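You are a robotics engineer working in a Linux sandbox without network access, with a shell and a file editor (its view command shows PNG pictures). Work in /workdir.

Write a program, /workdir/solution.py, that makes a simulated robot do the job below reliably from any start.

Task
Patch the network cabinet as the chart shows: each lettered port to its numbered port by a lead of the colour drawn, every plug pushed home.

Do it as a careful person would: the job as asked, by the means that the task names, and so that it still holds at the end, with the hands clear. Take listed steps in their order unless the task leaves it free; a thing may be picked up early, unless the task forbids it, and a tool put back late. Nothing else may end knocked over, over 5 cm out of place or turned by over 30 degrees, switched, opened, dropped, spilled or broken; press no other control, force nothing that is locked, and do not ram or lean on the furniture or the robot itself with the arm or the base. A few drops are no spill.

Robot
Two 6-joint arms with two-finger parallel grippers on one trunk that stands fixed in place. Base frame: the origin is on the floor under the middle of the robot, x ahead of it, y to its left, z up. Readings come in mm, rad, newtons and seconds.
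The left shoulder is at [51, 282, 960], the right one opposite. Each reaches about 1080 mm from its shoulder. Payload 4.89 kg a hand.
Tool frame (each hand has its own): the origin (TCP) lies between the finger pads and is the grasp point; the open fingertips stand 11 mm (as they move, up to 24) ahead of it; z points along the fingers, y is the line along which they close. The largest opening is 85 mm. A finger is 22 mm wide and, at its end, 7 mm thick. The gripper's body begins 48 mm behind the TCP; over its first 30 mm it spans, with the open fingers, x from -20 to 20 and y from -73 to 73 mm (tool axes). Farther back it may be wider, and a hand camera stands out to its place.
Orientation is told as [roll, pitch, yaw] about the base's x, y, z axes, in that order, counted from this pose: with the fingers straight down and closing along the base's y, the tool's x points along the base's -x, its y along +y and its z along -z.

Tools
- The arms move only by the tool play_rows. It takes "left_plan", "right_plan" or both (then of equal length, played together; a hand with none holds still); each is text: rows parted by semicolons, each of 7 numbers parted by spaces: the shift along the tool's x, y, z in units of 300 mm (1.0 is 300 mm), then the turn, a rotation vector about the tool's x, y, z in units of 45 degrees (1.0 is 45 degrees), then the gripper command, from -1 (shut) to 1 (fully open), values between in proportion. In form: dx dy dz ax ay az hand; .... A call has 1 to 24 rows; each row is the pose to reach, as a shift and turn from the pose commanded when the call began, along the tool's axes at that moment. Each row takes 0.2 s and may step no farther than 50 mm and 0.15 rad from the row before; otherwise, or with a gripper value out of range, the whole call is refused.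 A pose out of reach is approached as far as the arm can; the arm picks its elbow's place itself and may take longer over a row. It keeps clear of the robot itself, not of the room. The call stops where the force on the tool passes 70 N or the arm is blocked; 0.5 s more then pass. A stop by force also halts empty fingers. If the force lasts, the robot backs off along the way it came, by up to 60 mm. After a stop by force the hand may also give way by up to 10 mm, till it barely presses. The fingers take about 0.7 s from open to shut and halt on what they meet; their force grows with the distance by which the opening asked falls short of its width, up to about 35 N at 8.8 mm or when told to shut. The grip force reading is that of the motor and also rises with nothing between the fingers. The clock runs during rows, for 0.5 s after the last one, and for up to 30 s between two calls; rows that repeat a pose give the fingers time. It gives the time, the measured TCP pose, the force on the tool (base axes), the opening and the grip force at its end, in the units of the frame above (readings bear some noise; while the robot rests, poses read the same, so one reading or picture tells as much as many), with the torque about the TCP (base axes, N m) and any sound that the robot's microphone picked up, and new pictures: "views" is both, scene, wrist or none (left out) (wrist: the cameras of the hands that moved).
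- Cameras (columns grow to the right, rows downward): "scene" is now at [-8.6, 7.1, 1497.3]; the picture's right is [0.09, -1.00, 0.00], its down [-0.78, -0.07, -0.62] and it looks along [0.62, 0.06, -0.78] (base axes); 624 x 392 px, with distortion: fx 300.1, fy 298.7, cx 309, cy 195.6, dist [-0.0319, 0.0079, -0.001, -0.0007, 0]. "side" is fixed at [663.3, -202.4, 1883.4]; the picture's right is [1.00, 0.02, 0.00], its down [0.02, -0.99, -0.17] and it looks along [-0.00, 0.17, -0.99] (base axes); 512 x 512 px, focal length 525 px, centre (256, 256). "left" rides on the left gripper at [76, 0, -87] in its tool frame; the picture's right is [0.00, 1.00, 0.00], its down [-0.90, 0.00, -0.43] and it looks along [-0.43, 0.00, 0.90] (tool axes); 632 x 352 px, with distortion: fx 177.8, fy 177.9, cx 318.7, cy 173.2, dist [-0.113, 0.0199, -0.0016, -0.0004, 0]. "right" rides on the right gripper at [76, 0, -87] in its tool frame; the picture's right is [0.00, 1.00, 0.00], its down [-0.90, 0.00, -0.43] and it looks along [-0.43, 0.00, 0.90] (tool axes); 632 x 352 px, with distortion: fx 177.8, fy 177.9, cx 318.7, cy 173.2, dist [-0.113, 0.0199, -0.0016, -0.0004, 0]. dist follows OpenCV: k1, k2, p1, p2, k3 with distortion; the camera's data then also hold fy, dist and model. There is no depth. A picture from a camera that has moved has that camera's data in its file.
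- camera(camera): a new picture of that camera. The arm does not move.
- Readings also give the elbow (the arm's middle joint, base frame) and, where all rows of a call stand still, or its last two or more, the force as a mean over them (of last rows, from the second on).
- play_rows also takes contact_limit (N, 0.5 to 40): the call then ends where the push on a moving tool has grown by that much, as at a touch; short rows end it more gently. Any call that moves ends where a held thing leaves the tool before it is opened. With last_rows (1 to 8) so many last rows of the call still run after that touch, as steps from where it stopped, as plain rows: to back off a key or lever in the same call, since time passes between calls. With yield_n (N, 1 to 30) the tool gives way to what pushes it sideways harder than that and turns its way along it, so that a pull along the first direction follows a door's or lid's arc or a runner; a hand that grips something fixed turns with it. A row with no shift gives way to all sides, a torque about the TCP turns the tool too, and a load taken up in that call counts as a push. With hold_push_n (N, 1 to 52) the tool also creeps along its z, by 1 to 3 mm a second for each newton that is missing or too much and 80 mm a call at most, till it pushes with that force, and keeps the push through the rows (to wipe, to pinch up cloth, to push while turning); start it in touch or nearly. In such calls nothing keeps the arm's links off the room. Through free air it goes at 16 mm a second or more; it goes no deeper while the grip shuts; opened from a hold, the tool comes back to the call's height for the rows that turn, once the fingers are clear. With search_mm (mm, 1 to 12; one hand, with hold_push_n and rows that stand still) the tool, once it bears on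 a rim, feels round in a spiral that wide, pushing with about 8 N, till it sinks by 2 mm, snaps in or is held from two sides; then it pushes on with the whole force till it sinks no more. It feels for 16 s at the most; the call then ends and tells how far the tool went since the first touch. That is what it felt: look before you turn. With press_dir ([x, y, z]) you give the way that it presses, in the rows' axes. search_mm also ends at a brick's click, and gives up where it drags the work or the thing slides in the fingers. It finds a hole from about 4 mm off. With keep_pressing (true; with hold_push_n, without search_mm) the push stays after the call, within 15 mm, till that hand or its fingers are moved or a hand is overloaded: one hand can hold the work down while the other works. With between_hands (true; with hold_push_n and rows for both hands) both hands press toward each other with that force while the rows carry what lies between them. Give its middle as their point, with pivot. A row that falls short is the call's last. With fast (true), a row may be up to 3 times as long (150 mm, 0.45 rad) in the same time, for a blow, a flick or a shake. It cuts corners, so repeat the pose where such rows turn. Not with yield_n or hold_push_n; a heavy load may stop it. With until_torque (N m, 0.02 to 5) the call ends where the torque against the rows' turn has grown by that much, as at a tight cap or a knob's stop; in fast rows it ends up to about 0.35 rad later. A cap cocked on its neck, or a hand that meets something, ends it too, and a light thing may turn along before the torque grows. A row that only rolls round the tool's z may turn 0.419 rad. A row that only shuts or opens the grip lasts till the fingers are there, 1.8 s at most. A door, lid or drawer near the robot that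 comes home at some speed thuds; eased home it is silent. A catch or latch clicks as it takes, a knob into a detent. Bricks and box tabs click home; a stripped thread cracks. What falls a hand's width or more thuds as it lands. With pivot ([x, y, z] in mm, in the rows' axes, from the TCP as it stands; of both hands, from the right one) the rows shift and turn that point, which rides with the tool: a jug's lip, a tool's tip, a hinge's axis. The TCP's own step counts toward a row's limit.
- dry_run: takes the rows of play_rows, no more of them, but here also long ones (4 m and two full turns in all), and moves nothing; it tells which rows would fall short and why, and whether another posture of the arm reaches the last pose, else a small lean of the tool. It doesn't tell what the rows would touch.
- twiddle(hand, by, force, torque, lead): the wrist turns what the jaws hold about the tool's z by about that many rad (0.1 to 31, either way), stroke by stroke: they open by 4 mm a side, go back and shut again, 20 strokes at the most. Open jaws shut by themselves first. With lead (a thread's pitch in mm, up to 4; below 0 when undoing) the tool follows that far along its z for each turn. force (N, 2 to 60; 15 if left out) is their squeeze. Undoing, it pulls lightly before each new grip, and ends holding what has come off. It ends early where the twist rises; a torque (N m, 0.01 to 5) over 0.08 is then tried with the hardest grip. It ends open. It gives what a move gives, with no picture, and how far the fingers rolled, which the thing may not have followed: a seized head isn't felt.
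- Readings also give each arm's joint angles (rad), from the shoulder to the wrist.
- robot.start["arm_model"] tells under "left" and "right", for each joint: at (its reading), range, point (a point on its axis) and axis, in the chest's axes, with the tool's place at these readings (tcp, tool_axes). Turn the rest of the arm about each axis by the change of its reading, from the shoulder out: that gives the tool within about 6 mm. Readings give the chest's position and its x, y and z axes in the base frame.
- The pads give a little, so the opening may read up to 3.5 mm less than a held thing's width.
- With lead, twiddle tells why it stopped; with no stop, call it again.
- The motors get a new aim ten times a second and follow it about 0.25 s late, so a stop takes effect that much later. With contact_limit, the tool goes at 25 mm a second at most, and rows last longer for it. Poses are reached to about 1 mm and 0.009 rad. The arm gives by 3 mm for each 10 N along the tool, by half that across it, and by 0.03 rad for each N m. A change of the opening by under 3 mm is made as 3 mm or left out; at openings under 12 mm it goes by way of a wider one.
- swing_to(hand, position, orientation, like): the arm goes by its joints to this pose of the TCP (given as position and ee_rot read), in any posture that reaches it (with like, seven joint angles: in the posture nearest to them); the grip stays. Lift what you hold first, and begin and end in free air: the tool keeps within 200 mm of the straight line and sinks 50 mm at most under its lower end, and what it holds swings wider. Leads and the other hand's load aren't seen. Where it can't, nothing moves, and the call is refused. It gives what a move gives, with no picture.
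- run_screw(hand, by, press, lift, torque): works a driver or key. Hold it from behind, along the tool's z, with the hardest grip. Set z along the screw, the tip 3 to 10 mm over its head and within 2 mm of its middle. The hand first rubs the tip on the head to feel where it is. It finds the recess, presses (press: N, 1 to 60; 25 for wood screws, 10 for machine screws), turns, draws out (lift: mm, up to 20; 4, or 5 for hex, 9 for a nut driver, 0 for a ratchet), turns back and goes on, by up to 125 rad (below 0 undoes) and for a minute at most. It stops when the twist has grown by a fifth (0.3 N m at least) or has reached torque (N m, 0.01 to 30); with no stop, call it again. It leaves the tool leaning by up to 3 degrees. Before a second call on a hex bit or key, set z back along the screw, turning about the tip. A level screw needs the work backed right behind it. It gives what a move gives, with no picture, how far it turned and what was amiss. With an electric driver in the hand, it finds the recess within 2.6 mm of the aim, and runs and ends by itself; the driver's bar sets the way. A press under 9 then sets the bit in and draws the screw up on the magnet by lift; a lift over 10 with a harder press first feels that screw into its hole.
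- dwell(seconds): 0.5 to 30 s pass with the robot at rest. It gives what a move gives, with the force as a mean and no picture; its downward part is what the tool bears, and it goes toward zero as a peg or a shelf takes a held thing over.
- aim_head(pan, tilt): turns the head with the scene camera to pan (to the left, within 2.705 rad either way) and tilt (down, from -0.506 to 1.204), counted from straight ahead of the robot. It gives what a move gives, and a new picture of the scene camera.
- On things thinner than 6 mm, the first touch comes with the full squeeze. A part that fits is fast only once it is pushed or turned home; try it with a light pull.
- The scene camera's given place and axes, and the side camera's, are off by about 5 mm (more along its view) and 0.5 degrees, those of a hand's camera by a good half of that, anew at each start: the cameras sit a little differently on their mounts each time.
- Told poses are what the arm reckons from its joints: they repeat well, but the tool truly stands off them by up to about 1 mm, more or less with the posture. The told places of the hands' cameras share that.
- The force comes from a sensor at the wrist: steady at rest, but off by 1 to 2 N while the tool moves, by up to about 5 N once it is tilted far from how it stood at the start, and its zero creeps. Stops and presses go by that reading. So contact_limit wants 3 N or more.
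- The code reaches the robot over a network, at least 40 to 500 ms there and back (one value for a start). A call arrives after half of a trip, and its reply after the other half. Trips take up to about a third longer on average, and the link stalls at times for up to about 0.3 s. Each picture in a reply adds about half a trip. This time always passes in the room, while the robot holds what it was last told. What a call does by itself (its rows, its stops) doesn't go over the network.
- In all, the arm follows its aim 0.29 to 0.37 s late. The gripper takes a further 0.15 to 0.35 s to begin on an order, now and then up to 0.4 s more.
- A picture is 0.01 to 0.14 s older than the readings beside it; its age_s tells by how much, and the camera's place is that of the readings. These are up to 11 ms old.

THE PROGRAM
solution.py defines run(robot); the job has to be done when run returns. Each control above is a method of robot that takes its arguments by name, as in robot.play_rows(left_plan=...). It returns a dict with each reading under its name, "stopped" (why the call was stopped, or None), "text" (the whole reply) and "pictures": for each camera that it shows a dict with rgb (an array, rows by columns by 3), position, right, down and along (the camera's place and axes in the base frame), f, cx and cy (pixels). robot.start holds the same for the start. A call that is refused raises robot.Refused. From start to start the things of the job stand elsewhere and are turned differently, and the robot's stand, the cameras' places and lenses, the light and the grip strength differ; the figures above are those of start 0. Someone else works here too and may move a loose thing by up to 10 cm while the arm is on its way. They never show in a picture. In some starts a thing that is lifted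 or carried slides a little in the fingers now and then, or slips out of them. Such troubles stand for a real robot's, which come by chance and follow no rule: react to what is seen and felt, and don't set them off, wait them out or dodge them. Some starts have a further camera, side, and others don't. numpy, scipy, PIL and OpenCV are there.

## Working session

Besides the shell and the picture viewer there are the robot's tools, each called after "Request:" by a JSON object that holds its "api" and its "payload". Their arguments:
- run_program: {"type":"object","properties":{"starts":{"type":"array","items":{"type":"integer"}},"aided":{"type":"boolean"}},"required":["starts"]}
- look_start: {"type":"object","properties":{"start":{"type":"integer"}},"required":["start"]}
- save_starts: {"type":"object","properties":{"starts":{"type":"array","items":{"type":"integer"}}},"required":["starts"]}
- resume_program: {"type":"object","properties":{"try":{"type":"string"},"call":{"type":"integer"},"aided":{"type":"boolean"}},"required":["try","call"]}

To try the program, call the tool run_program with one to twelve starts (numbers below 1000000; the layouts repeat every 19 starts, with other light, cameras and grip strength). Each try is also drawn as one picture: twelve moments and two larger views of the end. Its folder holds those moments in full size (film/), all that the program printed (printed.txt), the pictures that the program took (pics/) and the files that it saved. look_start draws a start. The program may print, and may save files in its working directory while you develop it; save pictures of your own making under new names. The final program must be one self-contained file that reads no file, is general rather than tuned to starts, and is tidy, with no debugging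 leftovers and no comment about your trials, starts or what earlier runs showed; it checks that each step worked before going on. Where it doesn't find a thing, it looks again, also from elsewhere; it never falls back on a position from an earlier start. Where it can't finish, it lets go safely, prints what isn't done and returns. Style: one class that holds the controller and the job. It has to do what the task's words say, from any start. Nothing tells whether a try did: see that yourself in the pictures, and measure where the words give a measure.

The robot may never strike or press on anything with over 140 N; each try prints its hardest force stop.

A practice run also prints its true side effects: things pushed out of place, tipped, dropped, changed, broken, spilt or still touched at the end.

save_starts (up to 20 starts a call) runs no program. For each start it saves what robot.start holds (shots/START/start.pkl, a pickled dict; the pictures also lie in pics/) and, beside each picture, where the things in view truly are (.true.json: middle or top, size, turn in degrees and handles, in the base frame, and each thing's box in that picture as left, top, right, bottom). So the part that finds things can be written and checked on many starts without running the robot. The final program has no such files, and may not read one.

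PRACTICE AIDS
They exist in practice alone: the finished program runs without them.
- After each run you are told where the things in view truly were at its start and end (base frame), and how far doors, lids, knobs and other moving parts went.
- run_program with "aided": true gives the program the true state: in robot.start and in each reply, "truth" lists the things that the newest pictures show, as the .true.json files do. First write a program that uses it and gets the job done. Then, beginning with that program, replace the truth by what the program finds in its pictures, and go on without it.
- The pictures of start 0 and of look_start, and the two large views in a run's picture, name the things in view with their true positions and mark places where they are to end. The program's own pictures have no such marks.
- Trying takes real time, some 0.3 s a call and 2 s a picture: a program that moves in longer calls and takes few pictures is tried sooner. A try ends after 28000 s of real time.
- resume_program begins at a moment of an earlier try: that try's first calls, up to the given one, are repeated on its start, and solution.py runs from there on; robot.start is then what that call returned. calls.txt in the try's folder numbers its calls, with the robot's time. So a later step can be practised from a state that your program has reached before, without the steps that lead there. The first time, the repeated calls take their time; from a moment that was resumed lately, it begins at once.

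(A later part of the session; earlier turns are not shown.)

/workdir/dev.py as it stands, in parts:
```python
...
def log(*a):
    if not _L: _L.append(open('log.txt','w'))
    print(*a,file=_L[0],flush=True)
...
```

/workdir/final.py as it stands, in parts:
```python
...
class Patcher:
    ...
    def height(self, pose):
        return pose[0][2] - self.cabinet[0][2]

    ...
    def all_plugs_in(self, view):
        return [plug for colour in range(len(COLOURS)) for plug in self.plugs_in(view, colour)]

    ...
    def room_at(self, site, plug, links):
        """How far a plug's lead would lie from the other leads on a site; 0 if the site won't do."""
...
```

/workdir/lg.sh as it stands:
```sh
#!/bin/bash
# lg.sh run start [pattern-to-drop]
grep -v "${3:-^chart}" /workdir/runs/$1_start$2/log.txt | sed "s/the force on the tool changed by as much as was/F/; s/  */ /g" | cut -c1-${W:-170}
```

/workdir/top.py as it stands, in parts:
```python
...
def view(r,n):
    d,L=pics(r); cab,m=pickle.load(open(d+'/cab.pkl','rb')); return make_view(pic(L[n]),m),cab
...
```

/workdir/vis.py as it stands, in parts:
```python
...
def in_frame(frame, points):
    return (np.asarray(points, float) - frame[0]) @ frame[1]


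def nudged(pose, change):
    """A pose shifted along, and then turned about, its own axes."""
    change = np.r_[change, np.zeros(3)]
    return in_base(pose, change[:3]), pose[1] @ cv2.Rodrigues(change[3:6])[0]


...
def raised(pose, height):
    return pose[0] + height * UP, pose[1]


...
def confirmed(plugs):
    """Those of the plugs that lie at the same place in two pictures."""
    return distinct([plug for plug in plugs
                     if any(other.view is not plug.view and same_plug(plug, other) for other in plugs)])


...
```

```bash
cd /workdir && cat src/p5_plugs.py src/p4_ports.py; cat build.sh c.sh ed.py sm.py; sed -n 1,60p top.py
```

```text
# ---------------------------------------------------------------- plugs and cables

def behind(view, cabinet, points, boxes=(SWITCH_BOX, PANEL_BOX)):
    """Which points are hidden by boxes of the cabinet's frame."""
    eye, points = in_frame(cabinet, view.position), in_frame(cabinet, points)
    hidden = np.zeros(points.shape[:-1], bool)
    for box in boxes:
        shares = np.array([(side - eye) / (points - eye + 1e-9) for side in box + [[-3], [3]]])
        hidden |= shares.min(0).max(-1) < np.minimum(shares.max(0).min(-1), 1)
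    return hidden


def find_plugs(view, cabinet, colour):
    """The plugs of a colour that lie on the bench in a picture: a thick boot with a pale nose."""
    level = cabinet[0][2] + PLUG_BOX[1, 2]
    steps = np.arange(-330, 331, 2.0)
    floor = grid(view.position[0] + steps, view.position[1] + steps, [level + 2])
    mask, coloured = view.masks[colour], view.masks.max(0)
    thick = sample(mask, project(view, floor)) * ~behind(view, cabinet, floor)
    thick = cv2.GaussianBlur(thick.reshape(len(steps), -1), (0, 0), 2.0)
    headings = np.radians(np.arange(0, 360, 10.0))
    parts = (grid([-9, -3, 3, 8], [-4, 0, 4], [3]), grid([16, 19, 22], [-2.5, 2.5], [4]),
             grid([-16, -20], [0], [1]), grid([-14, -4, 6, 16, 26], [-15, 15], [2]))
    plugs = []
    for column, row in peaks(thick, 7, 0.5).astype(int)[:40]:
        origins = floor[row * len(steps) + column] + grid(*[np.arange(-6, 7, 2.0)] * 2, [-2])
        boot, nose, relief, beside = (project(view, placed(part, origins, headings)) for part in parts)
        score = (sample(mask, boot).mean(-1) ** 2 * sample(view.pale * (1 - mask), nose).mean(-1) ** 0.5
                 * (0.5 + 0.5 * sample(mask, relief).mean(-1)) * (1 - sample(coloured, beside).mean(-1) ** 1.5))
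        i, j = np.unravel_index(score.argmax(), score.shape)
        if score[i, j] > 0.35:
            plugs.append(SimpleNamespace(
                colour=colour, pose=(origins[i], turn("z", headings[j])), roll=0.0, view=view, score=score[i, j],
                weight=score[i, j] * (view.position[2] - level) / np.sum((origins[i] - view.position) ** 2)))
    return distinct(plugs)


def distinct(plugs):
    """The plugs without repeats, each as it was best seen."""
    kept = []
    for plug in sorted(plugs, key=lambda plug: -plug.weight):
        if all(np.linalg.norm(other.pose[0] - plug.pose[0]) > 13 for other in kept):
            kept.append(plug)
    return kept


def same_plug(one, other, within=10.0):
    return (one.colour == other.colour and np.linalg.norm(one.pose[0] - other.pose[0]) < within
            and one.pose[1][:, 0] @ other.pose[1][:, 0] > 0.85)


def confirmed(plugs):
    """Those of the plugs that lie at the same place in two pictures."""
    return distinct([plug for plug in plugs
                     if any(other.view is not plug.view and same_plug(plug, other) for other in plugs)])


def outside(view, pose, points, pixels):
    """How far each pixel lies outside the outline of a convex part of a plug."""
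    outline = project(view, in_base(pose, points))
    outline = outline[cv2.convexHull(outline.astype(np.float32), returnPoints=False)[:, 0]]
    edges = np.roll(outline, -1, 0) - outline
    normals = edges[:, ::-1] * [1, -1] / (np.linalg.norm(edges, axis=1, keepdims=True) + 1e-9)
    return (pixels @ normals.T - (outline * normals).sum(1)).max(1)


def plug_layers(view, pose, pixels, blur):
    """How much of each pixel the parts of a plug and their tops cover."""
    boot, nose = corners(BOOT), corners(NOSE)
    parts = [[RELIEF], [boot, boot[1::2]], [nose, nose[1::2]]]
    distances = abs(in_frame(pose, view.position)[0] - np.array([2 * BOOT[0, 0], 0, 2 * BOOT[1, 0]]))
    layers = np.empty((0, len(pixels)))
    for i in np.argsort(-distances):
        covers = [0.5 - 0.5 * np.tanh(outside(view, pose, points, pixels) / blur) for points in parts[i]]
        layers = np.vstack([layers * (1 - covers[0]), covers])
    return layers.T


def plug_window(view, colour, pose, margin):
    """The pixels round a plug, the pairs of them that are compared, and their colour steps."""
    outline = project(view, in_base(pose, corners(PLUG_BOX)))
    size = view.pale.shape[::-1]
    low = np.clip(outline.min(0) - margin, 0, size).astype(int)
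    high = np.clip(outline.max(0) + margin + 1, 0, size).astype(int)
    pixels = grid(np.arange(low[0], high[0]), np.arange(low[1], high[1]), [0])[:, :2].astype(int)
    foreign = cv2.dilate(np.delete(view.masks, colour, 0).max(0), np.ones((3, 3)))
    pixels = pixels[(outside(view, pose, corners(PLUG_BOX), pixels) < margin)
                    & (foreign[pixels[:, 1], pixels[:, 0]] < 0.6)]
    index = np.full(np.add(size, 2), -1)
    index[tuple(pixels.T)] = np.arange(len(pixels))
    pairs = np.vstack([np.c_[np.arange(len(pixels)), index[tuple((pixels + step).T)]] for step in ((2, 0), (0, 2))])
    pairs = pairs[pairs[:, 1] >= 0]
    rgb = view.rgb[pixels[:, 1], pixels[:, 0]]
    steps = rgb[pairs[:, 0]] - rgb[pairs[:, 1]]
    return view, pixels, pairs, steps / np.sqrt(np.sum(steps ** 2) / (steps.size + 1) + 1)


def fit_plug(views, colour, pose, freedom):
    """The pose, within about freedom of the given one, whose edges best fit the pictures."""
    def misses(x):
        parts = [x[:6] / np.array(freedom), x[6:]]
        for view, pixels, pairs, steps in windows:
            layers = plug_layers(view, nudged(pose, x), pixels, np.exp(x[6]))
            edges = layers[pairs[:, 0]] - layers[pairs[:, 1]]
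            paints = np.linalg.solve(edges.T @ edges + 1e-2 * np.eye(edges.shape[1]), edges.T @ steps)
            parts.append((steps - edges @ paints).ravel())
        return np.concatenate(parts)

    x = np.r_[np.zeros(6), 0.7]
    for margin in (5, 2):
        windows = [plug_window(view, colour, nudged(pose, x), margin) for view in views]
        fit = least_squares(misses, x, loss="soft_l1", x_scale=[1, 1, 1, 0.05, 0.05, 0.05, 0.3], max_nfev=12, ftol=1e-4)
        x = fit.x
    return nudged(pose, x), np.mean(fit.fun[7:] ** 2) if len(fit.fun) > 100 else 1.0


def fit_lying_plug(views, colour, pose):
    """A lying plug's pose without its roll, and how far it is rolled off its broad side."""
    fits = []
    for roll in (0.0, 0.7, -0.7, np.pi / 2):
        found, misfit = fit_plug(views, colour, nudged(pose, [0, 0, 2 * bool(roll), roll]), [5, 5, 3, 0.3, 0.2, 0.3])
        roll = np.arctan2(found[1][2, 1], found[1][2, 2])
        fits.append((misfit + 0.07 * (abs(roll) > 0.3), nudged(found, [0, 0, 0, -roll]), wrap(2 * roll) / 2))
        if misfit < 0.3:
            break
    return min(fits, key=lambda fit: fit[0])[1:]


def litter(view):
    """How clearly each pixel shows a part of a lead."""
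    return cv2.dilate(np.maximum(view.masks.max(0), ramp(view.pale, 0.7, 1.0)), np.ones((2, 2)))


def crowding(views, pose, grip):
    """The share of the fingers' places beside a plug that cables or other plugs take up."""
    across = grip.opening / 2 + np.arange(0.5, 9, 2)
    fingers = grid(np.linspace(-12, 12, 13), np.r_[-across, across], [1])
    places = in_base(nudged(pose, [grip.along, 0, 0, 0, 0, grip.skew]), fingers)
    taken = np.ones(len(places))
    for view in views:
        pixels = project(view, places)
        other = outside(view, pose, corners(PLUG_BOX), pixels) > 1.0
        taken = np.minimum(taken, sample(litter(view), pixels) * other)
    return taken.mean()


def follow_cable(view, cabinet, colour, start, ends):
    """Follow a cable from the plug at start.

    Gives how smoothly it runs on into each of the plugs in ends (0 is perfect, less is worse), and
    the side of the plug (1 left, -1 right) that it curls back on.
    """
    level = cabinet[0][2] + 4

    def tail(pose):
        near, far = on_level(view, project(view, in_base(pose, [[-14, 0, 0], [-24, 0, 0]])), level)
        return far, heading_of(far - near)

    tint = view.tints[colour]
    ridge = ramp(tint - cv2.medianBlur((tint * 100 + 128).astype(np.uint8), 31) / 100 + 1.28, 0.04, 0.25)
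    ridge = ridge * ramp(view.masks[colour] - np.delete(view.masks, colour, 0).max(0), -0.5, -0.1)
    place, first = tail(start)
    places, angles, scores = place[None], np.array([first]), np.zeros(1)
    tails = [tail(plug.pose) for plug in ends]
    arrivals = np.full(len(ends), -np.inf)
    bends = np.array([-0.45, -0.25, -0.1, 0, 0.1, 0.25, 0.45])
    for step in range(95):
        angles = (angles[:, None] + bends).ravel()
        places = np.repeat(places, len(bends), 0) + 4 * np.c_[np.cos(angles), np.sin(angles), 0 * angles]
        seen = np.where(behind(view, cabinet, places), 0.3, sample(ridge, project(view, places), 0.5))
        scores = (scores[:, None] - 3 * bends ** 2).ravel() + seen - 1
        order = np.argsort(-scores)
        cells = np.round(np.c_[places[:, :2] / 2.5, angles / 0.2]).astype(np.int64) @ [1 << 32, 1 << 16, 1]
        keep = order[np.sort(np.unique(cells[order], return_index=True)[1])[:1500]]
        places, angles, scores = places[keep], angles[keep], scores[keep]
        if step == 55:
            side = np.sign(first - angles[0])
        if step >= 55:
            for i, (place, angle) in enumerate(tails):
                miss = np.sum((places - place) ** 2, 1) / 16 + 4 * wrap(angles - angle - np.pi) ** 2
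                arrivals[i] = max(arrivals[i], np.max(scores - miss))
    return arrivals, side



def spot_ports(view, cabinet, ports, reach):
    """Those of the open ports that show within reach of their places, as {port: pixel}."""
    along, up = np.arange(-12, 12.1, 0.5), np.arange(-9, 9.1, 0.5)
    throat = -np.outer(ramp(abs(along), 7.4, 5.4), ramp(abs(up), 5.6, 3.6)).astype(np.float32)
    shifts = np.arange(-reach, reach + 0.1, 0.5)
    patch = grid([0], np.arange(-12 - reach, 12.1 + reach, 0.5), np.arange(-9 - reach, 9.1 + reach, 0.5))
    found = {}
    for row in filter(None, ([port for port in ports if port // 8 == tier] for tier in (0, 1))):
        patches = sample(view.rgb[..., 2], project(view, in_base(cabinet, PORTS[row, None] + patch)))
        matches = np.array([cv2.matchTemplate(p.reshape(len(along) + len(shifts) - 1, -1), throat,
                                              cv2.TM_CCOEFF_NORMED) for p in patches])
        together = ndimage.maximum_filter(ramp(matches, 0.5, 0.8), (1, 7, 7)).sum(0)
        common = np.unravel_index(cv2.blur(together, (7, 7)).argmax(), together.shape)
        near = np.hypot(*(np.indices(together.shape) - np.reshape(common, (2, 1, 1)))) < 9
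        for port, match in zip(row, matches):
            i, j = np.unravel_index((match * near).argmax(), match.shape)
            if match[i, j] > 0.75 and 0 < min(i, j) and max(i, j) < len(shifts) - 1:
                fine = [(c - a) / (4 * (2 * b - a - c) + 1e-6)
                        for a, b, c in (match[i - 1:i + 2, j], match[i, j - 1:j + 2])]
                spot = PORTS[port] + [0, shifts[i] + fine[0], shifts[j] + fine[1]]
                found[port] = project(view, in_base(cabinet, spot))
    return found


def port_misses(view, cabinet, spots):
    return project(view, in_base(cabinet, PORTS[list(spots)])) - np.reshape(list(spots.values()), (-1, 2))


def fit_cabinet(views, rough, ports, mount, doubt):
    """The cabinet's exact frame and the hand camera's true seat, from the open ports; or None.

    The bench's height and the camera's seat may change by about doubt.
    """
    def frame(x):
        return x[:3], turn("z", x[3])

    def misses(x):
        return np.vstack([port_misses(seated(view, x[4:]), frame(x), spots) for view, spots in zip(views, seen)])

    def residuals(x):
        return np.r_[misses(x).ravel() / 0.3, (x[4:] - mount) / np.repeat([1, 0.00125], 3) / doubt,
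                     (x[2] - rough[0][2]) / (2.5 * doubt), (x[3] - heading) / 0.1]

    heading = heading_of(rough[1][:, 0])
    best, most = None, 0.5 * len(ports) * len(views)
    for along in (0, -10, 10, -20, 20, -30, 30):
        x = np.r_[in_base(rough, [0, along, 0]), heading, mount]
        for reach in (14, 6, 3):
            seen = [spot_ports(seated(view, x[4:]), frame(x), ports, reach) for view in views]
            x = least_squares(residuals, x, loss="soft_l1", max_nfev=25,
                              x_scale=np.r_[1, 1, 1, 0.005, 1, 1, 1, [0.005] * 3]).x
        matched = np.sum(np.linalg.norm(misses(x), axis=1) < 1)
        ends_seen = all(any(port in spots for spots in seen) for port in {0, 7} & set(ports))
        if matched > most and ends_seen:
            best, most = (frame(x), x[4:]), matched
    return best


def track_cabinet(view, cabinet, ports):
    """The cabinet's frame after a small slide on the bench, and how many open ports agree with it."""
    def slid(x):
        return nudged(cabinet, [x[0], x[1], 0, 0, 0, x[2] / 150])

    spots = spot_ports(view, cabinet, ports, 12)
    fit = least_squares(lambda x: np.r_[port_misses(view, slid(x), spots).ravel() / 0.5, x / [4, 4, 2]],
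                        np.zeros(3), loss="soft_l1")
    return slid(fit.x), np.sum(np.linalg.norm(port_misses(view, slid(fit.x), spots), axis=1) < 1.5)

#!/bin/bash
# build.sh [final | scenario-file]
cd /workdir; cat src/p[0-8]*.py > vis.py; cat src/p*.py | grep -v '# DEV$' > final.py; cat src/p*.py dev.py > devsol.py
if [ "$1" = final ]; then cp final.py solution.py; else cat devsol.py $1 > solution.py; fi
#!/bin/bash
# c.sh run start from-pattern to-pattern
./lg.sh $1 $2 "^chart\|track\|zone \[\]" | awk -v a="$3" -v b="$4" '$0~a{f=1} f&&$0~b{exit} f' | awk '/pic #/{p=$2; next} /cand/{if($NF=="False")next} {if(p)printf "%s",p; p=""; print}' | sed 's/ push.*\(\[.*\[.*\[.*\)/ push \1/; s/ off \[.*//; s/\. / /g; s/\.0\b//g; s/\[ /[/g; s/\.\]/]/g' | cut -c1-${W:-130} | awk '/LOWER|UPPER|PARK/{printf "\n"} {printf "%s;", $0}'; echo
def sub(f,old,new):
    f='/workdir/src/'+f; s=open(f).read(); assert s.count(old)==1,(s.count(old),old); open(f,'w').write(s.replace(old,new))
def span(f,a,b,new):
    f='/workdir/src/'+f; s=open(f).read(); i=s.index(a); j=s.index(b,i); open(f,'w').write(s[:i]+new+s[j:])
J='p9_job.py'
# one-line-per-run summary
import sys,glob,re
for d in sorted(glob.glob(f'runs/{sys.argv[1]}_start*'),key=lambda d:int(d.split('start')[1])):
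    try: L=open(d+'/log.txt').read().split('\n')
    except: continue
    seq=[]
    for l in L:
        if l.startswith('LOWER'): seq.append(' L'+l.split()[1])
        elif l.startswith('PARK'): seq.append('P')
        elif l.startswith('  stage'): seq.append('g')
        elif l.startswith('UPPER'): seq.append('u')
        elif '!! stop' in l and 'sank' not in l: seq.append('D' if 'left the tool' in l else 'X' if 'passed its limit' in l else '!' if 'force on the tool' in l else 'R')
        elif 'search' in l: seq.append('s')
        elif 'not there' in l: seq.append('?')
        elif l.startswith('survey'): seq.append('V')
        elif l.startswith('cabinet'): seq.append('C')
        elif 'heard' in l: seq.append('h')
    F=[max(float(x.split(':')[1]) for x in l.split('[')[0].split()[1:]) for l in L if l.startswith('  push') and ':' in l]
    print(d.split('start')[1],''.join(seq),'Fmax',max(F,default=0),open(d+'/printed.txt').read().strip().replace('\n',' ')[-60:])
# top-down mosaics in the cabinet frame from survey pictures
from vis import *; from dl import *; import sys
def pics(r):
    d='runs/'+r.replace('_','_start'); return d,sorted(glob.glob(d+'/pics/*right.png'),key=lambda f:int(f.split('/')[-1].split('_')[0]))
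def view(r,n):
    d,L=pics(r); cab,m=pickle.load(open(d+'/cab.pkl','rb')); return make_view(pic(L[n]),m),cab
def mosaic(r,ns,xs=(-260,330),ys=(-460,460),res=1.2):
    P=grid(np.arange(xs[1],xs[0],-res),np.arange(ys[1],ys[0],-res),[3]); h=len(np.arange(xs[1],xs[0],-res))
    best=np.full(len(P),1e9); out=np.zeros((len(P),3))
    for n in ns:
        v,cab=view(r,n); B=in_base(cab,P); px=project(v,B); d=np.linalg.norm(B-v.position,axis=1)
        ok=(px[:,0]>0)&(px[:,0]<631)&(px[:,1]>0)&(px[:,1]<195+.75*np.maximum(abs(px[:,0]-318)-95,0))&(px[:,1]<351)&~behind(v,cab,B)&(d<best)
        out[ok]=np.stack([sample(v.rgb[...,c],px[ok]) for c in range(3)],-1); best[ok]=d[ok]
    im=out.reshape(h,-1,3).astype(np.uint8); cv2.putText(im,f"{r} L{int(r.split('_')[1])%19}",(5,20),0,.6,(255,255,0),2); return im
if __name__=='__main__':
    save('/tmp/m.png',tile([mosaic(r,range(5,10),res=1.45) for r in sys.argv[1:]],3))
```

```bash
cd /workdir && python3 sm.py 019; echo; ./c.sh 019 79 "LOWER 5" "check" | cut -c1-900
```

```text
76 CV L1Pg!g L1u L2u L3g! L3!g! L3u L4!us L5g! L5g L5g! L5!g! L5!u L6u!!u L7C! L7g! L7ChCCg L7Cg L7Cg L7RCg L7Cg L7Cg L7Cg L7RCg L7Cg L7Cg Fmax 20.0  done: F to 8 (yellow). Not done: B to 1 (yellow). 12 3722.6
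77 CV L1g L1u L2u L3u L0g L0u L4u L5u L6Pgg L6u L7u Fmax 22.0 16 1470.3
79 CV L1u L0hu L2u L3g! L3u L4g L4u L5Vg L5g L5g L5u L6!g L6Pgg L6su L7Cg L7g L7g L7g L7u Fmax 23.0 16 2486.6
81 CV L1g L1u L2u L3!g L3! L3!g L3g L3g L3u L4u L5sg! L5u L0u L6g! L6u L7Cu Fmax 31.0 16 1799.8
82 CV L1g L1u L2su L0u L3u L4u L5? L5g L5u L6Pgg L6u L7u Fmax 19.0 16 1574.4
83 CV L0u L1u L2u L3u L4u L5u L6su L7u Fmax 20.0 16 1126.5
84 CV L3hu L4g! L4u L2Pgu L1!u L0g L0u L5!u L6g L6u L7Cu Fmax 20.0 16 1703.0
85 CV L1u L2!u L3u! L0hu L4g! L4!g L4g L4g L4u!!!!u!u!u!u!u?u?u? Fmax 19.0  Not done: H to 7 (red). Not done: F to 8 (yellow). 9 1314.3
86 CV L0u L1u L2u L3u L4u L5u L6Pgsu L7su Fmax 26.0 16 1226.4
89 CV L2g L2g L2P!g!u L1g! L1u L0u L3u L4u L5u L6Rg! L6u L7g! L7u Fmax 23.0 16 1729.5
91 CV L4!g L4u L5u L6u L7u L3Pgg! L3u L2u L1u L0g L0u Fmax 16.0 16 1421.8
94 CV L0u L1us L2u!!!!u L3g L3u L4u L5u L6Pgg L6u L7u Fmax 26.0 16 1640.1


LOWER 5 green -1 892;#88survey 11 [2 1 0 2] [(0, -15, 229), (0, -6, 205), (1, 143, 218), (3, -61, -198), (3, -19, -214)];#89 cand [144 219] 0.82 side -1 (True, 0, 0) True;#91 fit [143.9 218 5.7] [-0 -2.04] roll 0.04; grip 14.1 along -4 skew 0 [-4.2 0 20.4] 0.15 True short -0.6 crowd 0.03;#92 inhand [-1.58 0.31] tilt 0.053 0.43; landed -70 116 -0.18 0.85 0.21; stage -1 [-5 288];#93 mate -9 -34;
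LOWER 5 green -1 1061.7;#96 cand [-38 305] 0.85 side 1 (True, 0, 0) True; cand [21 283] 0.85 side -1 (True, 0, 0) True;#98 fit [20.9 283.3 7.4] [0.1 -1.8] roll -0.04; grip 14.1 along -4 skew 0 [-4.3 0 19.9] 0.13 True short 0.2 crowd 0;#99 inhand [-1.06 -0.17] tilt 0.058 0.41; landed -73 120 -0.18 0.87 0.24; stage -1 [-5 288];#100 mate -7 -37;
LOWER 5 green -1 1178.1;#103 cand [-40 299] 0.88 side 1 (True, 0, 0) True; cand [20 282] 0.81 side -1 (True, 0, 0) True;#105 fit [20.5 282.7 7.5] [0.15 -1.78] roll 0.05; grip 14.1 along -4 skew 0 [-3.6 0 19.3] 0.15 True short -0 crowd 0;#106 inhand [-0.42 0.17] tilt 0.045 0.43; landed -62 114 -0.01 0.89 0.21; stage -1 [-5 288];#107 mate -7 -34;
LOWER 5 green -1 1294.1;#110 cand [20 283] 0.86 side -1 (True, 0, 0.06) True; cand [-38 300] 0.66 side 1 (True, 0, 0) True;#112 fit [21.7 283.5 7.7] [0.16 -1.81] roll 0.04; grip 14.1 along -4 skew 0 [-4.1 0 19.7] 0.16 True short 0.7 crowd 0;#113 inhand [0.3 -0.04] tilt 0.018 0.43; landed -69 153 -0.18 0.74 0.12; push [11.6 -0.1 -0 ] [-10 1 0] [0.01 -0 ] True;
UPPER 14 1380.5;#114 mates [([-74, -191], -0.53, 0.97, -6.2, 8)];#116 fit [-75.8 -188.5 16.6] [-0.24 -0.47] roll 0.04; grip 14.1 along -4 skew 0 [-4.3 0 23.4] 0.16 True short -0.1 crowd 0.02;#117 inhand [-1.78 -0.67] tilt 0.103 0.61; push [12.9 -0.1 0.6] [-12 0 -0] [0 -0] True;
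LOWER 6 red -1 1436.6;#119 zone [(3, -61, -198), (3, -22, -213)];#120 cand [-21 -214] 0.96 side 1 (False, 0.94, 0.01) True; cand [-60 -197] 0.82 side -1 (False, 0.81, 0) True;#121 cand [-6 200] 0.91 side -1 (True, 0.03, 0.03) True; cand [-16 227] 0.82 side 1 (True, 0, 0.01) True;#123 fit [-5.3 200.5 6.8] [0.15 -2.9 ] roll -0.02; !! stop F at [-1 201 30]; grip 14.1 along -4 skew 0 [-4.4 0 23.3] 0.14 True short 4 crowd 0.02; stage -1 [-5 288];#124 mate 11 -25;
LOWER 6 red -1 1512.8;#126 zone [(3, -60, -197), (3, -21, -214)];#127 cand [-60 -198] 0.94 side -1 (False, 0.81, 0.01) True; cand [-20 -215] 0.97 side 1 (False, 0.94, 0) True;
PARK yellow [105 238 0] 1523.8;#129 fit [-60.4 -197.9 6.6] [-0.05 1.18] roll 0.11; grip 14.1 along 6 skew 0 [6.5 0 19.8] -0 False short -0.1 crowd 0; stage -1 [105 238];#130 mate 6 -35;#133 cand [-31 285] 0.88 side 1 (True, 0, 0) True; cand [21 281] 0.86 side -1 (True, 0, 0) True;#135 fit [21.1 282.8 7.3] [0.21 -1.78] roll 0.03; grip 14.1 along -4 skew 0 [-3.9 0 20.1] 0.14 True short 0.1 crowd 0;#136 inhand [0.59 -0.36] tilt 0.088 0.47; stage -1 [-5 288];#137 mate 11 -27;
LOWER 6 red -1 1702.4;#140 cand [21 283] 0.87 side -1 (True, 0, 0) True; cand [-34 283] 0.81 side 1 (True, 0, 0) True;#142 fit [21.2 282.7 7.4] [0.2 -1.79] roll 0.03; grip 14.1 along -4 skew 0 [-4.6 0 19.6] 0.16 True short -0.2 crowd 0;#143 inhand [-0.13 -0.01] tilt 0.142 0.41; push [0.6 -0.5 -0.3] [-12 -0 0] [0 0] False; !! stop it sank and bears again, or is held from two sid at [-25 -75 52]; search [6.6 -0.1 -2.5] None; push [13.3 0.2 -2 ] [-13 -1 -2] [-0.06 0 ] True;
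UPPER 15 1805.8;#144 mates [([-46, -203], -0.53, 0.84, -3.9, 7)];#146 fit [-45.4 -203.9 5.4] [0.08 -0.54] roll -0.07; grip 14.1 along -4 skew 0 [-3.6 0 21.1] 0.19 True short -0.2 crowd 0;#147 inhand [-1.45 -0.21] tilt 0.086 0.59; push [12 0.2 0.1] [-10 0 -0] [0.01 0.01] True;
LOWER 7 yellow -1 1852.9;#153cabinet (array([0.55, -0.04, -0.19]), -0.002, array([-0.07, -1.41, -0.47]));#154 cand [127 222] 0.95 side -1 (True, 0, 0) True; cand [70 253] 0.78 side 1 (True, 0, 0.02) True;#156 fit [128.1 223.5 8.2] [0.17 -2.11] roll 0.08; grip 14.1 along -4 skew 0 [-4.1 0 19.9] 0.13 True short 0.2 crowd 0;#157 inhand [0.28 -0 ] tilt 0.07 0.46; stage -1 [-7 288];#158 mate 8 -34;
LOWER 7 yellow -1 1976.6;#161 cand [-40 290] 0.85 side 1 (True, 0, 0) True; cand [19 282] 0.78 side -1 (True, 0, 0.02) True;#163 fit [20.8 282.7 8.6] [0.18 -1.77] roll 0.07; grip 14.1 along -4 skew 0 [-4.4 0 20.1] 0.14 True short 0.5 crowd 0;#164 inhand [-0.7 -0.35] tilt 0.114 0.49; stage -1 [-7 288];#165 mate 9 -37;
LOWER 7 yellow -1 2094.9;#168 cand [-43 289] 0.65 side 1 (True, 0, 0) True; cand [19 282] 0.49 side -1 (True, 0, 0.02) True;#170 fit [20.3 282.7 9 ] [0.19 -1.77] roll 0.04; grip 14.1 along -4 skew 0 [-4 0 19.9] 0.15 True short 0.2 crowd 0;#171 inhand [-0.28 -0.26] tilt 0.116 0.47; stage -1 [-7 288];#172 mate 10 -35;
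LOWER 7 yellow -1 2213;#175 cand [-43 288] 0.82 side 1 (True, 0, 0.01) True; cand [19 281] 0.71 side -1 (True, 0, 0.01) True;#177 fit [19.8 282.1 8.8] [0.18 -1.77] roll 0.06; grip 14.1 along -4 skew 0 [-4.4 0 19.3] 0.14 True short -0.3 crowd 0;#178 inhand [-0.76 0.21] tilt 0.017 0.53; stage -1 [-7 288];#179 mate 5 -34;
LOWER 7 yellow -1 2334.8;#182 cand [-42 289] 0.84 side 1 (True, 0, 0) True; cand [20 282] 0.78 side -1 (True, 0, 0) True;#184 fit [19.8 283.4 8.5] [0.19 -1.77] roll 0.06; grip 14.1 along -4 skew 0 [-3.7 0 19.6] 0.16 True short -0.1 crowd 0;#185 inhand [-0.78 0.1 ] tilt 0.09 0.51; push [12.3 0 -0 ] [-8 -1 0] [0 0] True;
UPPER 13 2420;#186 mates [([-51, -228], -0.53, 0.66, -5.8, 13)];#188 fit [-50.7 -228.1 5 ] [0.02 -0.54] roll -0.09; grip 14.1 along -4 skew 0 [-4.2 0 23.4] 0.29 True short 0.3 crowd 0;#189 inhand [-0.67 -0.09] tilt 0.15 0.49; push [12.9 0.4 -0.3] [-11 -2 0] [0 0.03] True;
```

```bash
cd /workdir && ./c.sh 019 81 "LOWER 3" "UPPER" | cut -c1-900; ./c.sh 019 89 "LOWER 2" "UPPER" | cut -c1-1200
```

```text
LOWER 3 red -1 386.2;#39 cand [58 193] 0.89 side -1 (False, 1.1, 0.4) True; cand [55 172] 0.88 side 1 (False, 1.22, 0.65) True;#41 fit [58.7 193.8 7.6] [0.02 0.08] roll -0.05; !! stop F at [-29 187 26]; grip 3.1 along -85 skew 0 [-84.2 0 33.8] 0.15 False short 1.6 crowd 0.01; stage -1 [-65 -120];
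#42LOWER 3 red -1 463.6;#45 cand [-81 -99] 0.83 side 1 (True, 0, 0.38) True;#47 fit [-78.9 -101.5 7.6] [0.04 -0.53] roll 0.13; !! stop F at [-65 -109 32]; grip 20.8 along 19 skew 0 [19.2 0 23.6] 0.15 False short 6.1 crowd 0.05;
LOWER 3 red -1 490;#50 cand [-67 -80] 0.94 side 1 (True, 0, 0.23) True; cand [-79 -100] 0.91 side -1 (True, 0, 0.35) True;#52 fit [-78.4 -100.9 7.5] [0.06 -0.54] roll 0.08; !! stop F at [-153 -55 27]; grip 3.1 along -85 skew 0 [-83.7 0 33.5] 0.15 False short 1.6 crowd 0.03; stage -1 [-65 -120];
#53LOWER 3 red -1 560.5;#56 cand [-76 -106] 0.93 side -1 (True, 0, 0) True;#58 fit [-77.7 -105.5 8.2] [-0.02 -0.51] roll -1.51; grip 12 along -4 skew 0 [-4 0 21.8] 0.15 True short 0.7 crowd 0; stage -1 [-65 -120];#59 tip 2 0;
LOWER 3 red -1 634.9;#62 cand [-30 -80] 1 side -1 (False, 0.94, 0.04) True; cand [-28 -124] 0.97 side 1 (True, 0, 0.03) True;#64 fit [-30.4 -79.3 8.2] [-0.02 -1.01] roll 0.1; grip 14.5 along -14 skew 0 [-13.3 0 29.2] 0.37 False short 0.7 crowd 0; stage -1 [-65 -120];#65 mate 23 -45;
LOWER 3 red -1 703.5;#68 cand [-65 -88] 0.99 side -1 (True, 0, 0) True; cand [-39 -166] 0.94 side 1 (True, 0, 0) True;#70 fit [-66.4 -88.5 8.4] [0.1 -0 ] roll -0; grip 14.1 along -4 skew 0 [-3.6 0 19.7] 0.14 True short -0.2 crowd 0;#71 inhand [0.47 0.2 ] tilt 0.044 0.45; landed -23 128 0.03 0.98 0.02; push [11.8 0.1 -0 ] [-14 0 0] [-0.02 0.02] True;

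LOWER 2 blue 1 49;#13 cand [-90 109] 1 side 1 (True, 0, 0.01) True; cand [-50 128] 1 side 1 (True, 0, 0.04) True;#15 fit [-89.2 108.4 6.4] [0.01 -1.11] roll 0; grip 13.9 along -4 skew 0 [-3.6 0 21.2] 0.14 True short 0.4 crowd 0;#16 inhand [0.9 -0.02] tilt 0.009 0.23; landed -47 99 0.09 1 0.22; landed -79 130 -0.61 0.99 0.21; landed -57 150 -0.95 0.98 0.19; stage 1 [-65 80];#17 mate -13 94; mate 8 38;
LOWER 2 blue 1 166.7;#19 zone [(2, -78, 174), (2, -60, 195)];#20 cand [-79 174] 1 side 1 (True, 0, 0.03) True; cand [-61 196] 0.99 side -1 (True, 0, 0.04) True;#21 cand [-62 53] 0.99 side 1 (True, 0, 0) True; cand [-59 117] 1 side -1 (True, 0, 0) True;#23 fit [-64.1 52.7 7.5] [0.16 0.01] roll -0.02; grip 13.9 along -4 skew 0 [-3.9 0 19.6] 0.15 True short 0.3 crowd 0;#24 inhand [0.29 0.5 ] tilt 0.019 0.25; landed -43 100 0.09 1 0.19; landed -76 129 -0.61 0.98 0.18; landed -57 149 -0.95 0.96 0.19; stage 1 [-65 40];#25 mate 12 39;
LOWER 2 blue 1 284.8;#27 zone [(2, -78, 174), (2, -60, 195)];#28 cand [-77 173] 0.99 side 1 (True, 0, 0.06) True; cand [-61 194] 0.98 side -1 (True, 0, 0.11) True;
PARK blue [74 208 0] 293.9;#30 fit [-77.9 173.9 6.1] [-0.01 -0.71] roll 0.02; !! stop F at [-83 179 30]; grip 13.9 along -4 skew 0 [-3.7 0 24.9] 0.15 True short 3.9 crowd 0.02; stage 1 [74 208];#31 mate 4 29; !! stop F at [48 217 36];#34 cand [-63 13] 0.98 side 1 (True, 0, 0) True; cand [-53 77] 1 side -1 (True, 0, 0.02) True;#36 fit [-64.5 12.9 8.1] [0.17 0.02] roll -0.01; grip 13.9 along -4 skew 0 [-3.8 0 20.4] 0.13 True short 0.8 crowd 0;#37 inhand [0.87 0.14] tilt -0.001 0.24; landed -44 113 0.09 1 0.01; push [12.9 -0.2 -0.2] [-14 -1 -1] [-0.01 0.02] True;
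```

```bash
cd /workdir && ./c.sh 019 85 "LOWER 4" "check" | cut -c1-700 | head -9; cat pm.py pc.py; python3 pm.py 3 0.75 019_85:53,56,57,58,61,63,64,65,84
```

```text
LOWER 4 green -1 586;#53 cand [-40 -169] 0.79 side 1 (True, 0, 0.01) True; cand [-67 -214] 0.59 side -1 (True, 0, 0.03) True;#55 fit [-64.3 -214.2 7.2] [-0.08 -1.38] roll 0.03; grip 14 along -4 skew 0 [-3.7 0 21.8] 0.15 True short 0.8 crowd 0;#56 inhand [-4.45 0.94] tilt 0.071 0.78; stage -1 [31 258];#57 mate 18 98; mate -22 51; !! stop F at [3 262 41];
LOWER 4 green -1 701.1;#60 cand [74 297] 0.52 side 1 (True, 0, 0) True; cand [3 253] 0.45 side -1 (True, 0, 0.01) True;#62 fit [4 252.6 7.4] [-0.09 -1.55] roll -0; !! stop F at [4 259 27]; grip 14 along -4 skew 0 [-3.5 0 22 ] 0.15 True short 0.8 crowd 0;#63 inhand [2.72 0.89] tilt 0.225 0.47; stage -1 [31 258];#64 mate -24 75;
LOWER 4 green -1 819.1;#67 cand [5 256] 0.52 side -1 (True, 0, 0.01) True; cand [92 300] 0.48 side 1 (True, 0, 0) True;#69 fit [5.3 253.9 7.3] [0.04 -1.55] roll -0.01; grip 14 along -4 skew 0 [-3.9 0 21.8] 0.15 True short 0.7 crowd 0;#70 inhand [1.24 0.25] tilt 0.006 0.49; stage -1 [31 258];#71 mate 19 97; mate -23 76;
LOWER 4 green -1 934.3;#74 cand [92 300] 0.54 side 1 (True, 0, 0.01) True; cand [5 256] 0.49 side -1 (True, 0, 0.01) True;#76 fit [5.9 253.4 7.1] [0.09 -1.54] roll 0; grip 14 along -4 skew 0 [-3.8 0 20.1] 0.16 True short -0.3 crowd 0;#77 inhand [0.26 0.64] tilt 0.071 0.49; stage -1 [31 258];#78 mate -15 67;
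LOWER 4 green -1 1053.4;#81 cand [5 256] 0.56 side -1 (True, 0, 0) True; cand [86 292] 0.52 side 1 (True, 0, 0.01) True;#83 fit [5.1 254.9 7.7] [0.13 -1.52] roll -0.02; grip 14 along -4 skew 0 [-3.9 0 19.8] 0.17 True short 0 crowd 0;#84 inhand [0.12 0.76] tilt 0.035 0.54; push [10.6 -0.6 1.5] [-8 1 1] [0 0] True;
UPPER 11 1136.1;#85 mates [];#86 mates [([-35, -19], -0.24, 0.68, -99, 47), ([-177, -26], -2.86, 0.38, -99, 58)];#88 fit [-35.5 -20.8 7.4] [0.06 -0.25] roll -0.11; !! stop F at [-83 -9 27]; grip 3.2 along -46 skew 0 [-45.1 0 27.9] 0.15 False short 1.8 crowd 0.1; !! stop F at [-81 -8 64]; !! stop F at [-80 -8 68]; !! stop F at [-80 -13 68];
UPPER 11 1169.3;#89 mates [];#90 mates [([-31, -14], -0.41, 0.48, -11.7, 35), ([-73, 5], 0.11, 0.42, -11.4, 37)];#92 fit [-35.5 -15.1 14 ] [0.18 -0.25] roll 0.83; !! stop F at [-42 -29 53]; grip 20.9 along -4 skew 0 [-5 0 41.9] 0.12 True short 19.9 crowd 0.22;
UPPER 11 1190.7;#93 mates [];#94 mates [([-74, 4], 0.11, 0.45, -11.5, 36), ([-29, -13], -0.41, 0.46, -12, 36)];#96 fit [-38.7 -12.9 15.7] [0.11 -0.18] roll -0.52; !! stop F at [-41 -0 57]; grip 21.2 along -4 skew 0 [-3.1 0 43 ] 0.14 True short 20.8 crowd 0.32;
# pm.py cols scale run:n,n,n run:n ... -> /tmp/m.png (n = '#n' of the log, right camera)
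import sys,glob; from mont import mont
fs=[]
for a in sys.argv[3:]:
    r,ns=a.split(':'); d=glob.glob('runs/'+r.replace('_','_start'))[0]; L=sorted(glob.glob(d+'/pics/*right.png'),key=lambda f:int(f.split('/')[-1].split('_')[0]))
    fs+=[L[int(n)] for n in ns.split(',')]
mont(fs,'/tmp/m.png',int(sys.argv[1]),float(sys.argv[2]))
# pc.py cols x0,y0,x1,y1 width run:n,n ... -> /tmp/m.png (crops)
import sys,glob; from PIL import Image,ImageDraw
cols=int(sys.argv[1]); b=tuple(map(int,sys.argv[2].split(','))); w=int(sys.argv[3]); h=w*(b[3]-b[1])//(b[2]-b[0]); T=[]
for a in sys.argv[4:]:
    r,ns=a.split(':'); d='runs/'+r.replace('_','_start'); L=sorted(glob.glob(d+'/pics/*right.png'),key=lambda f:int(f.split('/')[-1].split('_')[0]))
    for n in ns.split(','):
        im=Image.open(L[int(n)]).convert('RGB').crop(b).resize((w,h),Image.BICUBIC); ImageDraw.Draw(im).text((3,3),f'{r} #{n}',fill=(255,255,0)); T.append(im)
W=Image.new('RGB',(cols*w,(len(T)+cols-1)//cols*h))
for i,im in enumerate(T): W.paste(im,(i%cols*w,i//cols*h))
W.save('/tmp/m.png')
```

View /tmp/m.png

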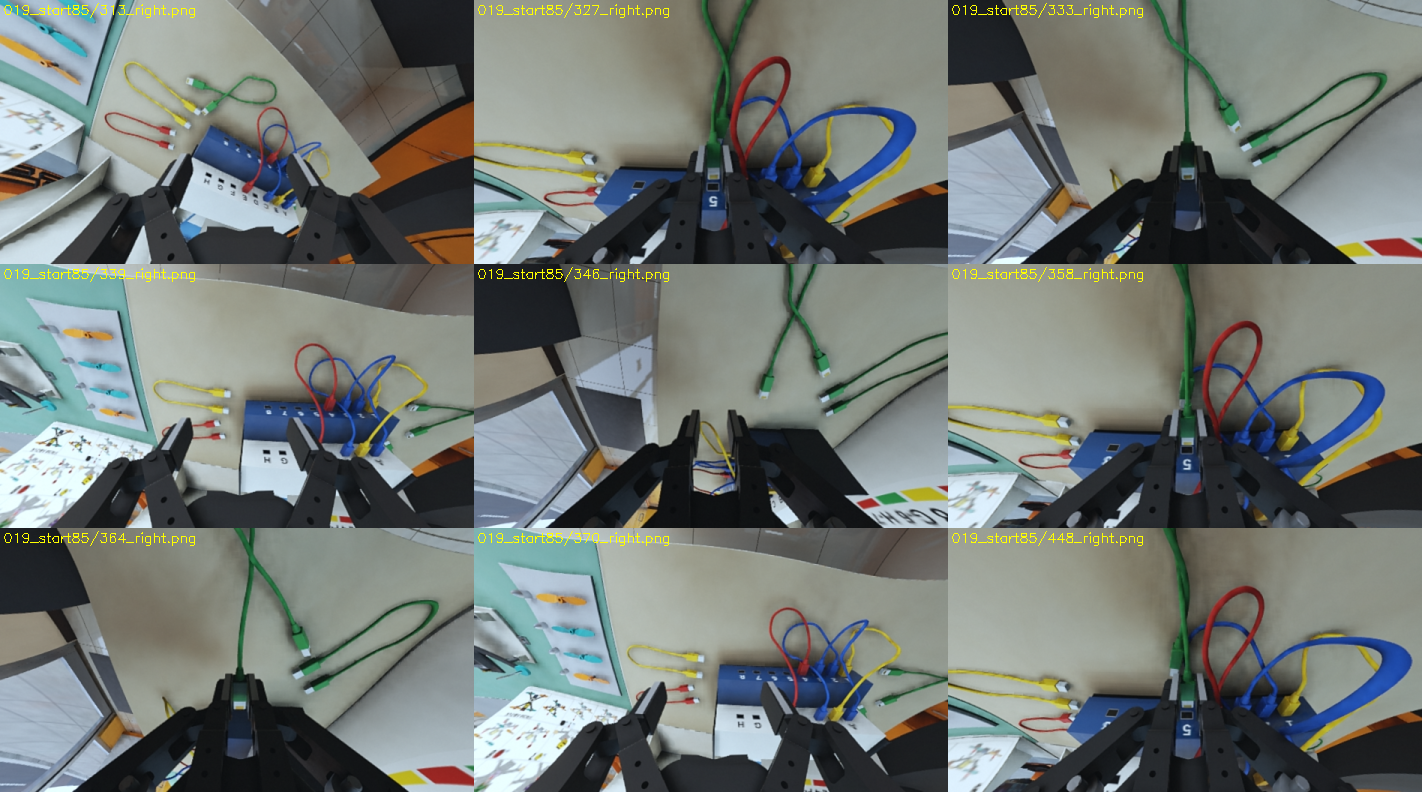

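```bash
cd /workdir && python3 pm.py 3 0.75 019_79:92,113,136,157,158,186 019_89:16,17,37
```

```text
(no output)
```

View /tmp/m.png

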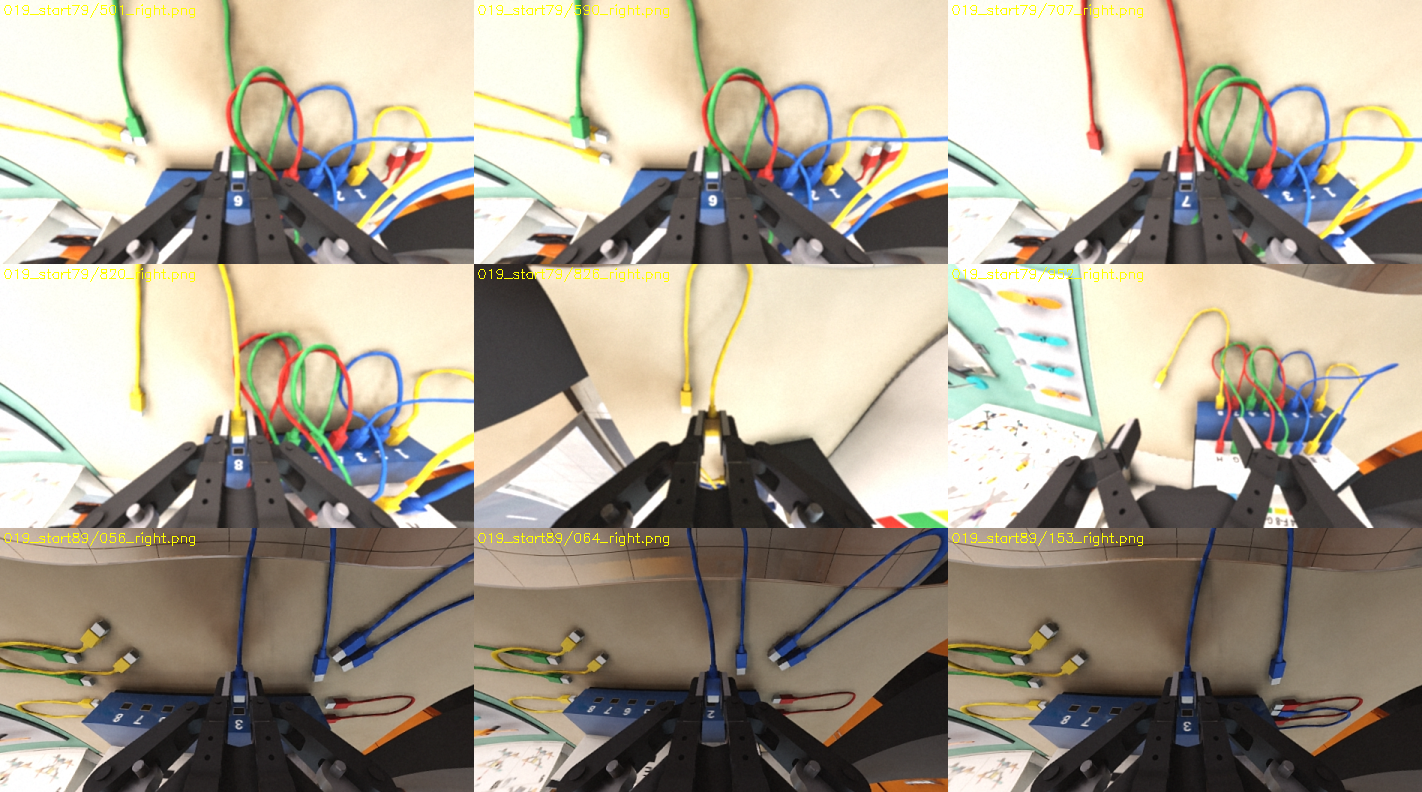

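```bash
cd /workdir && cat dev.py | head -40; cat > t28.py <<'EOF'
# which sites are allowed on an empty bench
import sys; from top import *; import final as F
from types import SimpleNamespace as S
def patcher(r):
    p=F.Patcher.__new__(F.Patcher); v,p.cabinet=view(r,5); p.filled={}; p.tried=[]
    L=open('runs/'+r.replace('_','_start')+'/log.txt').read().split('\n')
    n=int([l for l in L if l.startswith('survey')][0].split()[1])
    first=[i for i,l in enumerate(L) if l.startswith('survey')][0]
    last=int([l for l in L[:first] if ' pic #' in l][-1].split()[1][1:])
    vs=[view(r,k)[0] for k in range(last-n+1,last+1)]
    p.loose=F.confirmed([q for v in vs for q in p.all_plugs_in(v)]); p.sites=[q.pose for q in p.loose]; return p,vs
if __name__=='__main__':
  for r in sys.argv[1:]:
    p,vs=patcher(r); out=[]; n=len(p.loose); p.loose=[]
    sites=[F.raised(s,-p.height(s)) for s in p.sites]+[F.nudged(p.cabinet,[-65,a,0]) for a in range(-240,241,40)]
    for s in sites:
        ok=''.join('+-'[i] for i,side in enumerate((1,-1)) if p.room_at(s,S(side=side,mate=None),[])>0)
        x,y,_=in_frame(p.cabinet,s[0])
        if abs(y)>130 or x>0: out.append(f'{x:.0f},{y:.0f}{ok or "x"}')
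    print(r,len(vs),n,' '.join(out))
EOF
python3 t28.py 019_76 019_77 019_79 019_81 019_85 019_89 019_91 019_94; python3 top.py 019_76 019_89 019_81 019_85 019_91 019_94
```

```text
import pickle
np.set_printoptions(precision=2,suppress=True,linewidth=250,legacy='1.25')
_L=[]; _N={}
def log(*a):
    if not _L: _L.append(open('log.txt','w'))
    print(*a,file=_L[0],flush=True)
def dump(f,x): pickle.dump(x,open(f,'wb'))
def picname(c='right'):
    _N[c]=_N.get(c,0)+1; return f'#{_N[c]}'
019_76 5 16 61,-209x 21,-225x -188,-221+- -130,-157+- -230,-218x -86,-159+- -66,225+ -22,223+- 61,239+- -110,155+- -154,160x -78,143- -36,137x 103,223x -65,-240+ -65,-200+- -65,-160+- -65,160+- -65,200+- -65,240x
019_77 5 16 78,-214x 121,-222x 19,-217x -129,-161x -22,-203x -149,193x -1,225+- -76,136+- 158,250x 119,233+- -36,151x -42,234+- -108,208+- -88,-177+- -65,-240x -65,-200+- -65,-160+- -65,160+- -65,200+- -65,240+-
019_79 7 16 -157,-194x -115,-210x -62,-197x 29,-214x 73,-218x -19,-213x -51,294x 143,219x -7,288+- 60,219+- -114,134x 17,227+- 104,238+- -70,139+- -65,-240x -65,-200+ -65,-160+- -65,160+- -65,200+- -65,240x
019_81 6 16 109,-225+- -111,-242x 242,-191x -74,252x 65,-224+- -69,-232+- 279,-211x 25,-249+- -18,-261+- 65,211+- 179,254+- -22,209+- 219,234x 28,192x -65,-240+- -65,-200+- -65,-160+- -65,160+- -65,200x -65,240x
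019_85 6 16 -118,-176+- 78,-239x 120,-228x 30,-217x 75,263+- -166,-170x -12,-210x 31,258+- -67,204x -24,197- -46,-208x -112,136x -69,134- -90,-218x 132,252+- 162,222- -65,-240x -65,-200+ -65,-160+- -65,160+- -65,200x -65,240x
019_89 6 16 258,-92x 215,-102x 87,-226x 42,-229x -62,-199x -107,209x 74,208+- -65,208+- -18,-205+- 30,207+- 204,183x 166,206+- -65,-240x -65,-200x -65,-160x -65,160+- -65,200+- -65,240-
019_91 5 16 -152,-260x -109,-266+- 101,267x 56,-252x 155,-230x 58,261+- 15,-264x 196,-240x -104,213+- -147,200x -58,195+- -18,213+- -65,-240+- -65,-200+- -65,-160+- -65,160+- -65,200+- -65,240+-
019_94 6 16 -131,-230x -87,-229+- 181,-199x 224,-190x 11,-225+ -152,220x 84,245x -108,222+- -35,-223+- 46,223+- -60,200+- -116,-147+- -16,209+- -72,-143+ -65,-240+- -65,-200+- -65,-160+- -65,160+- -65,200+- -65,240+-
```

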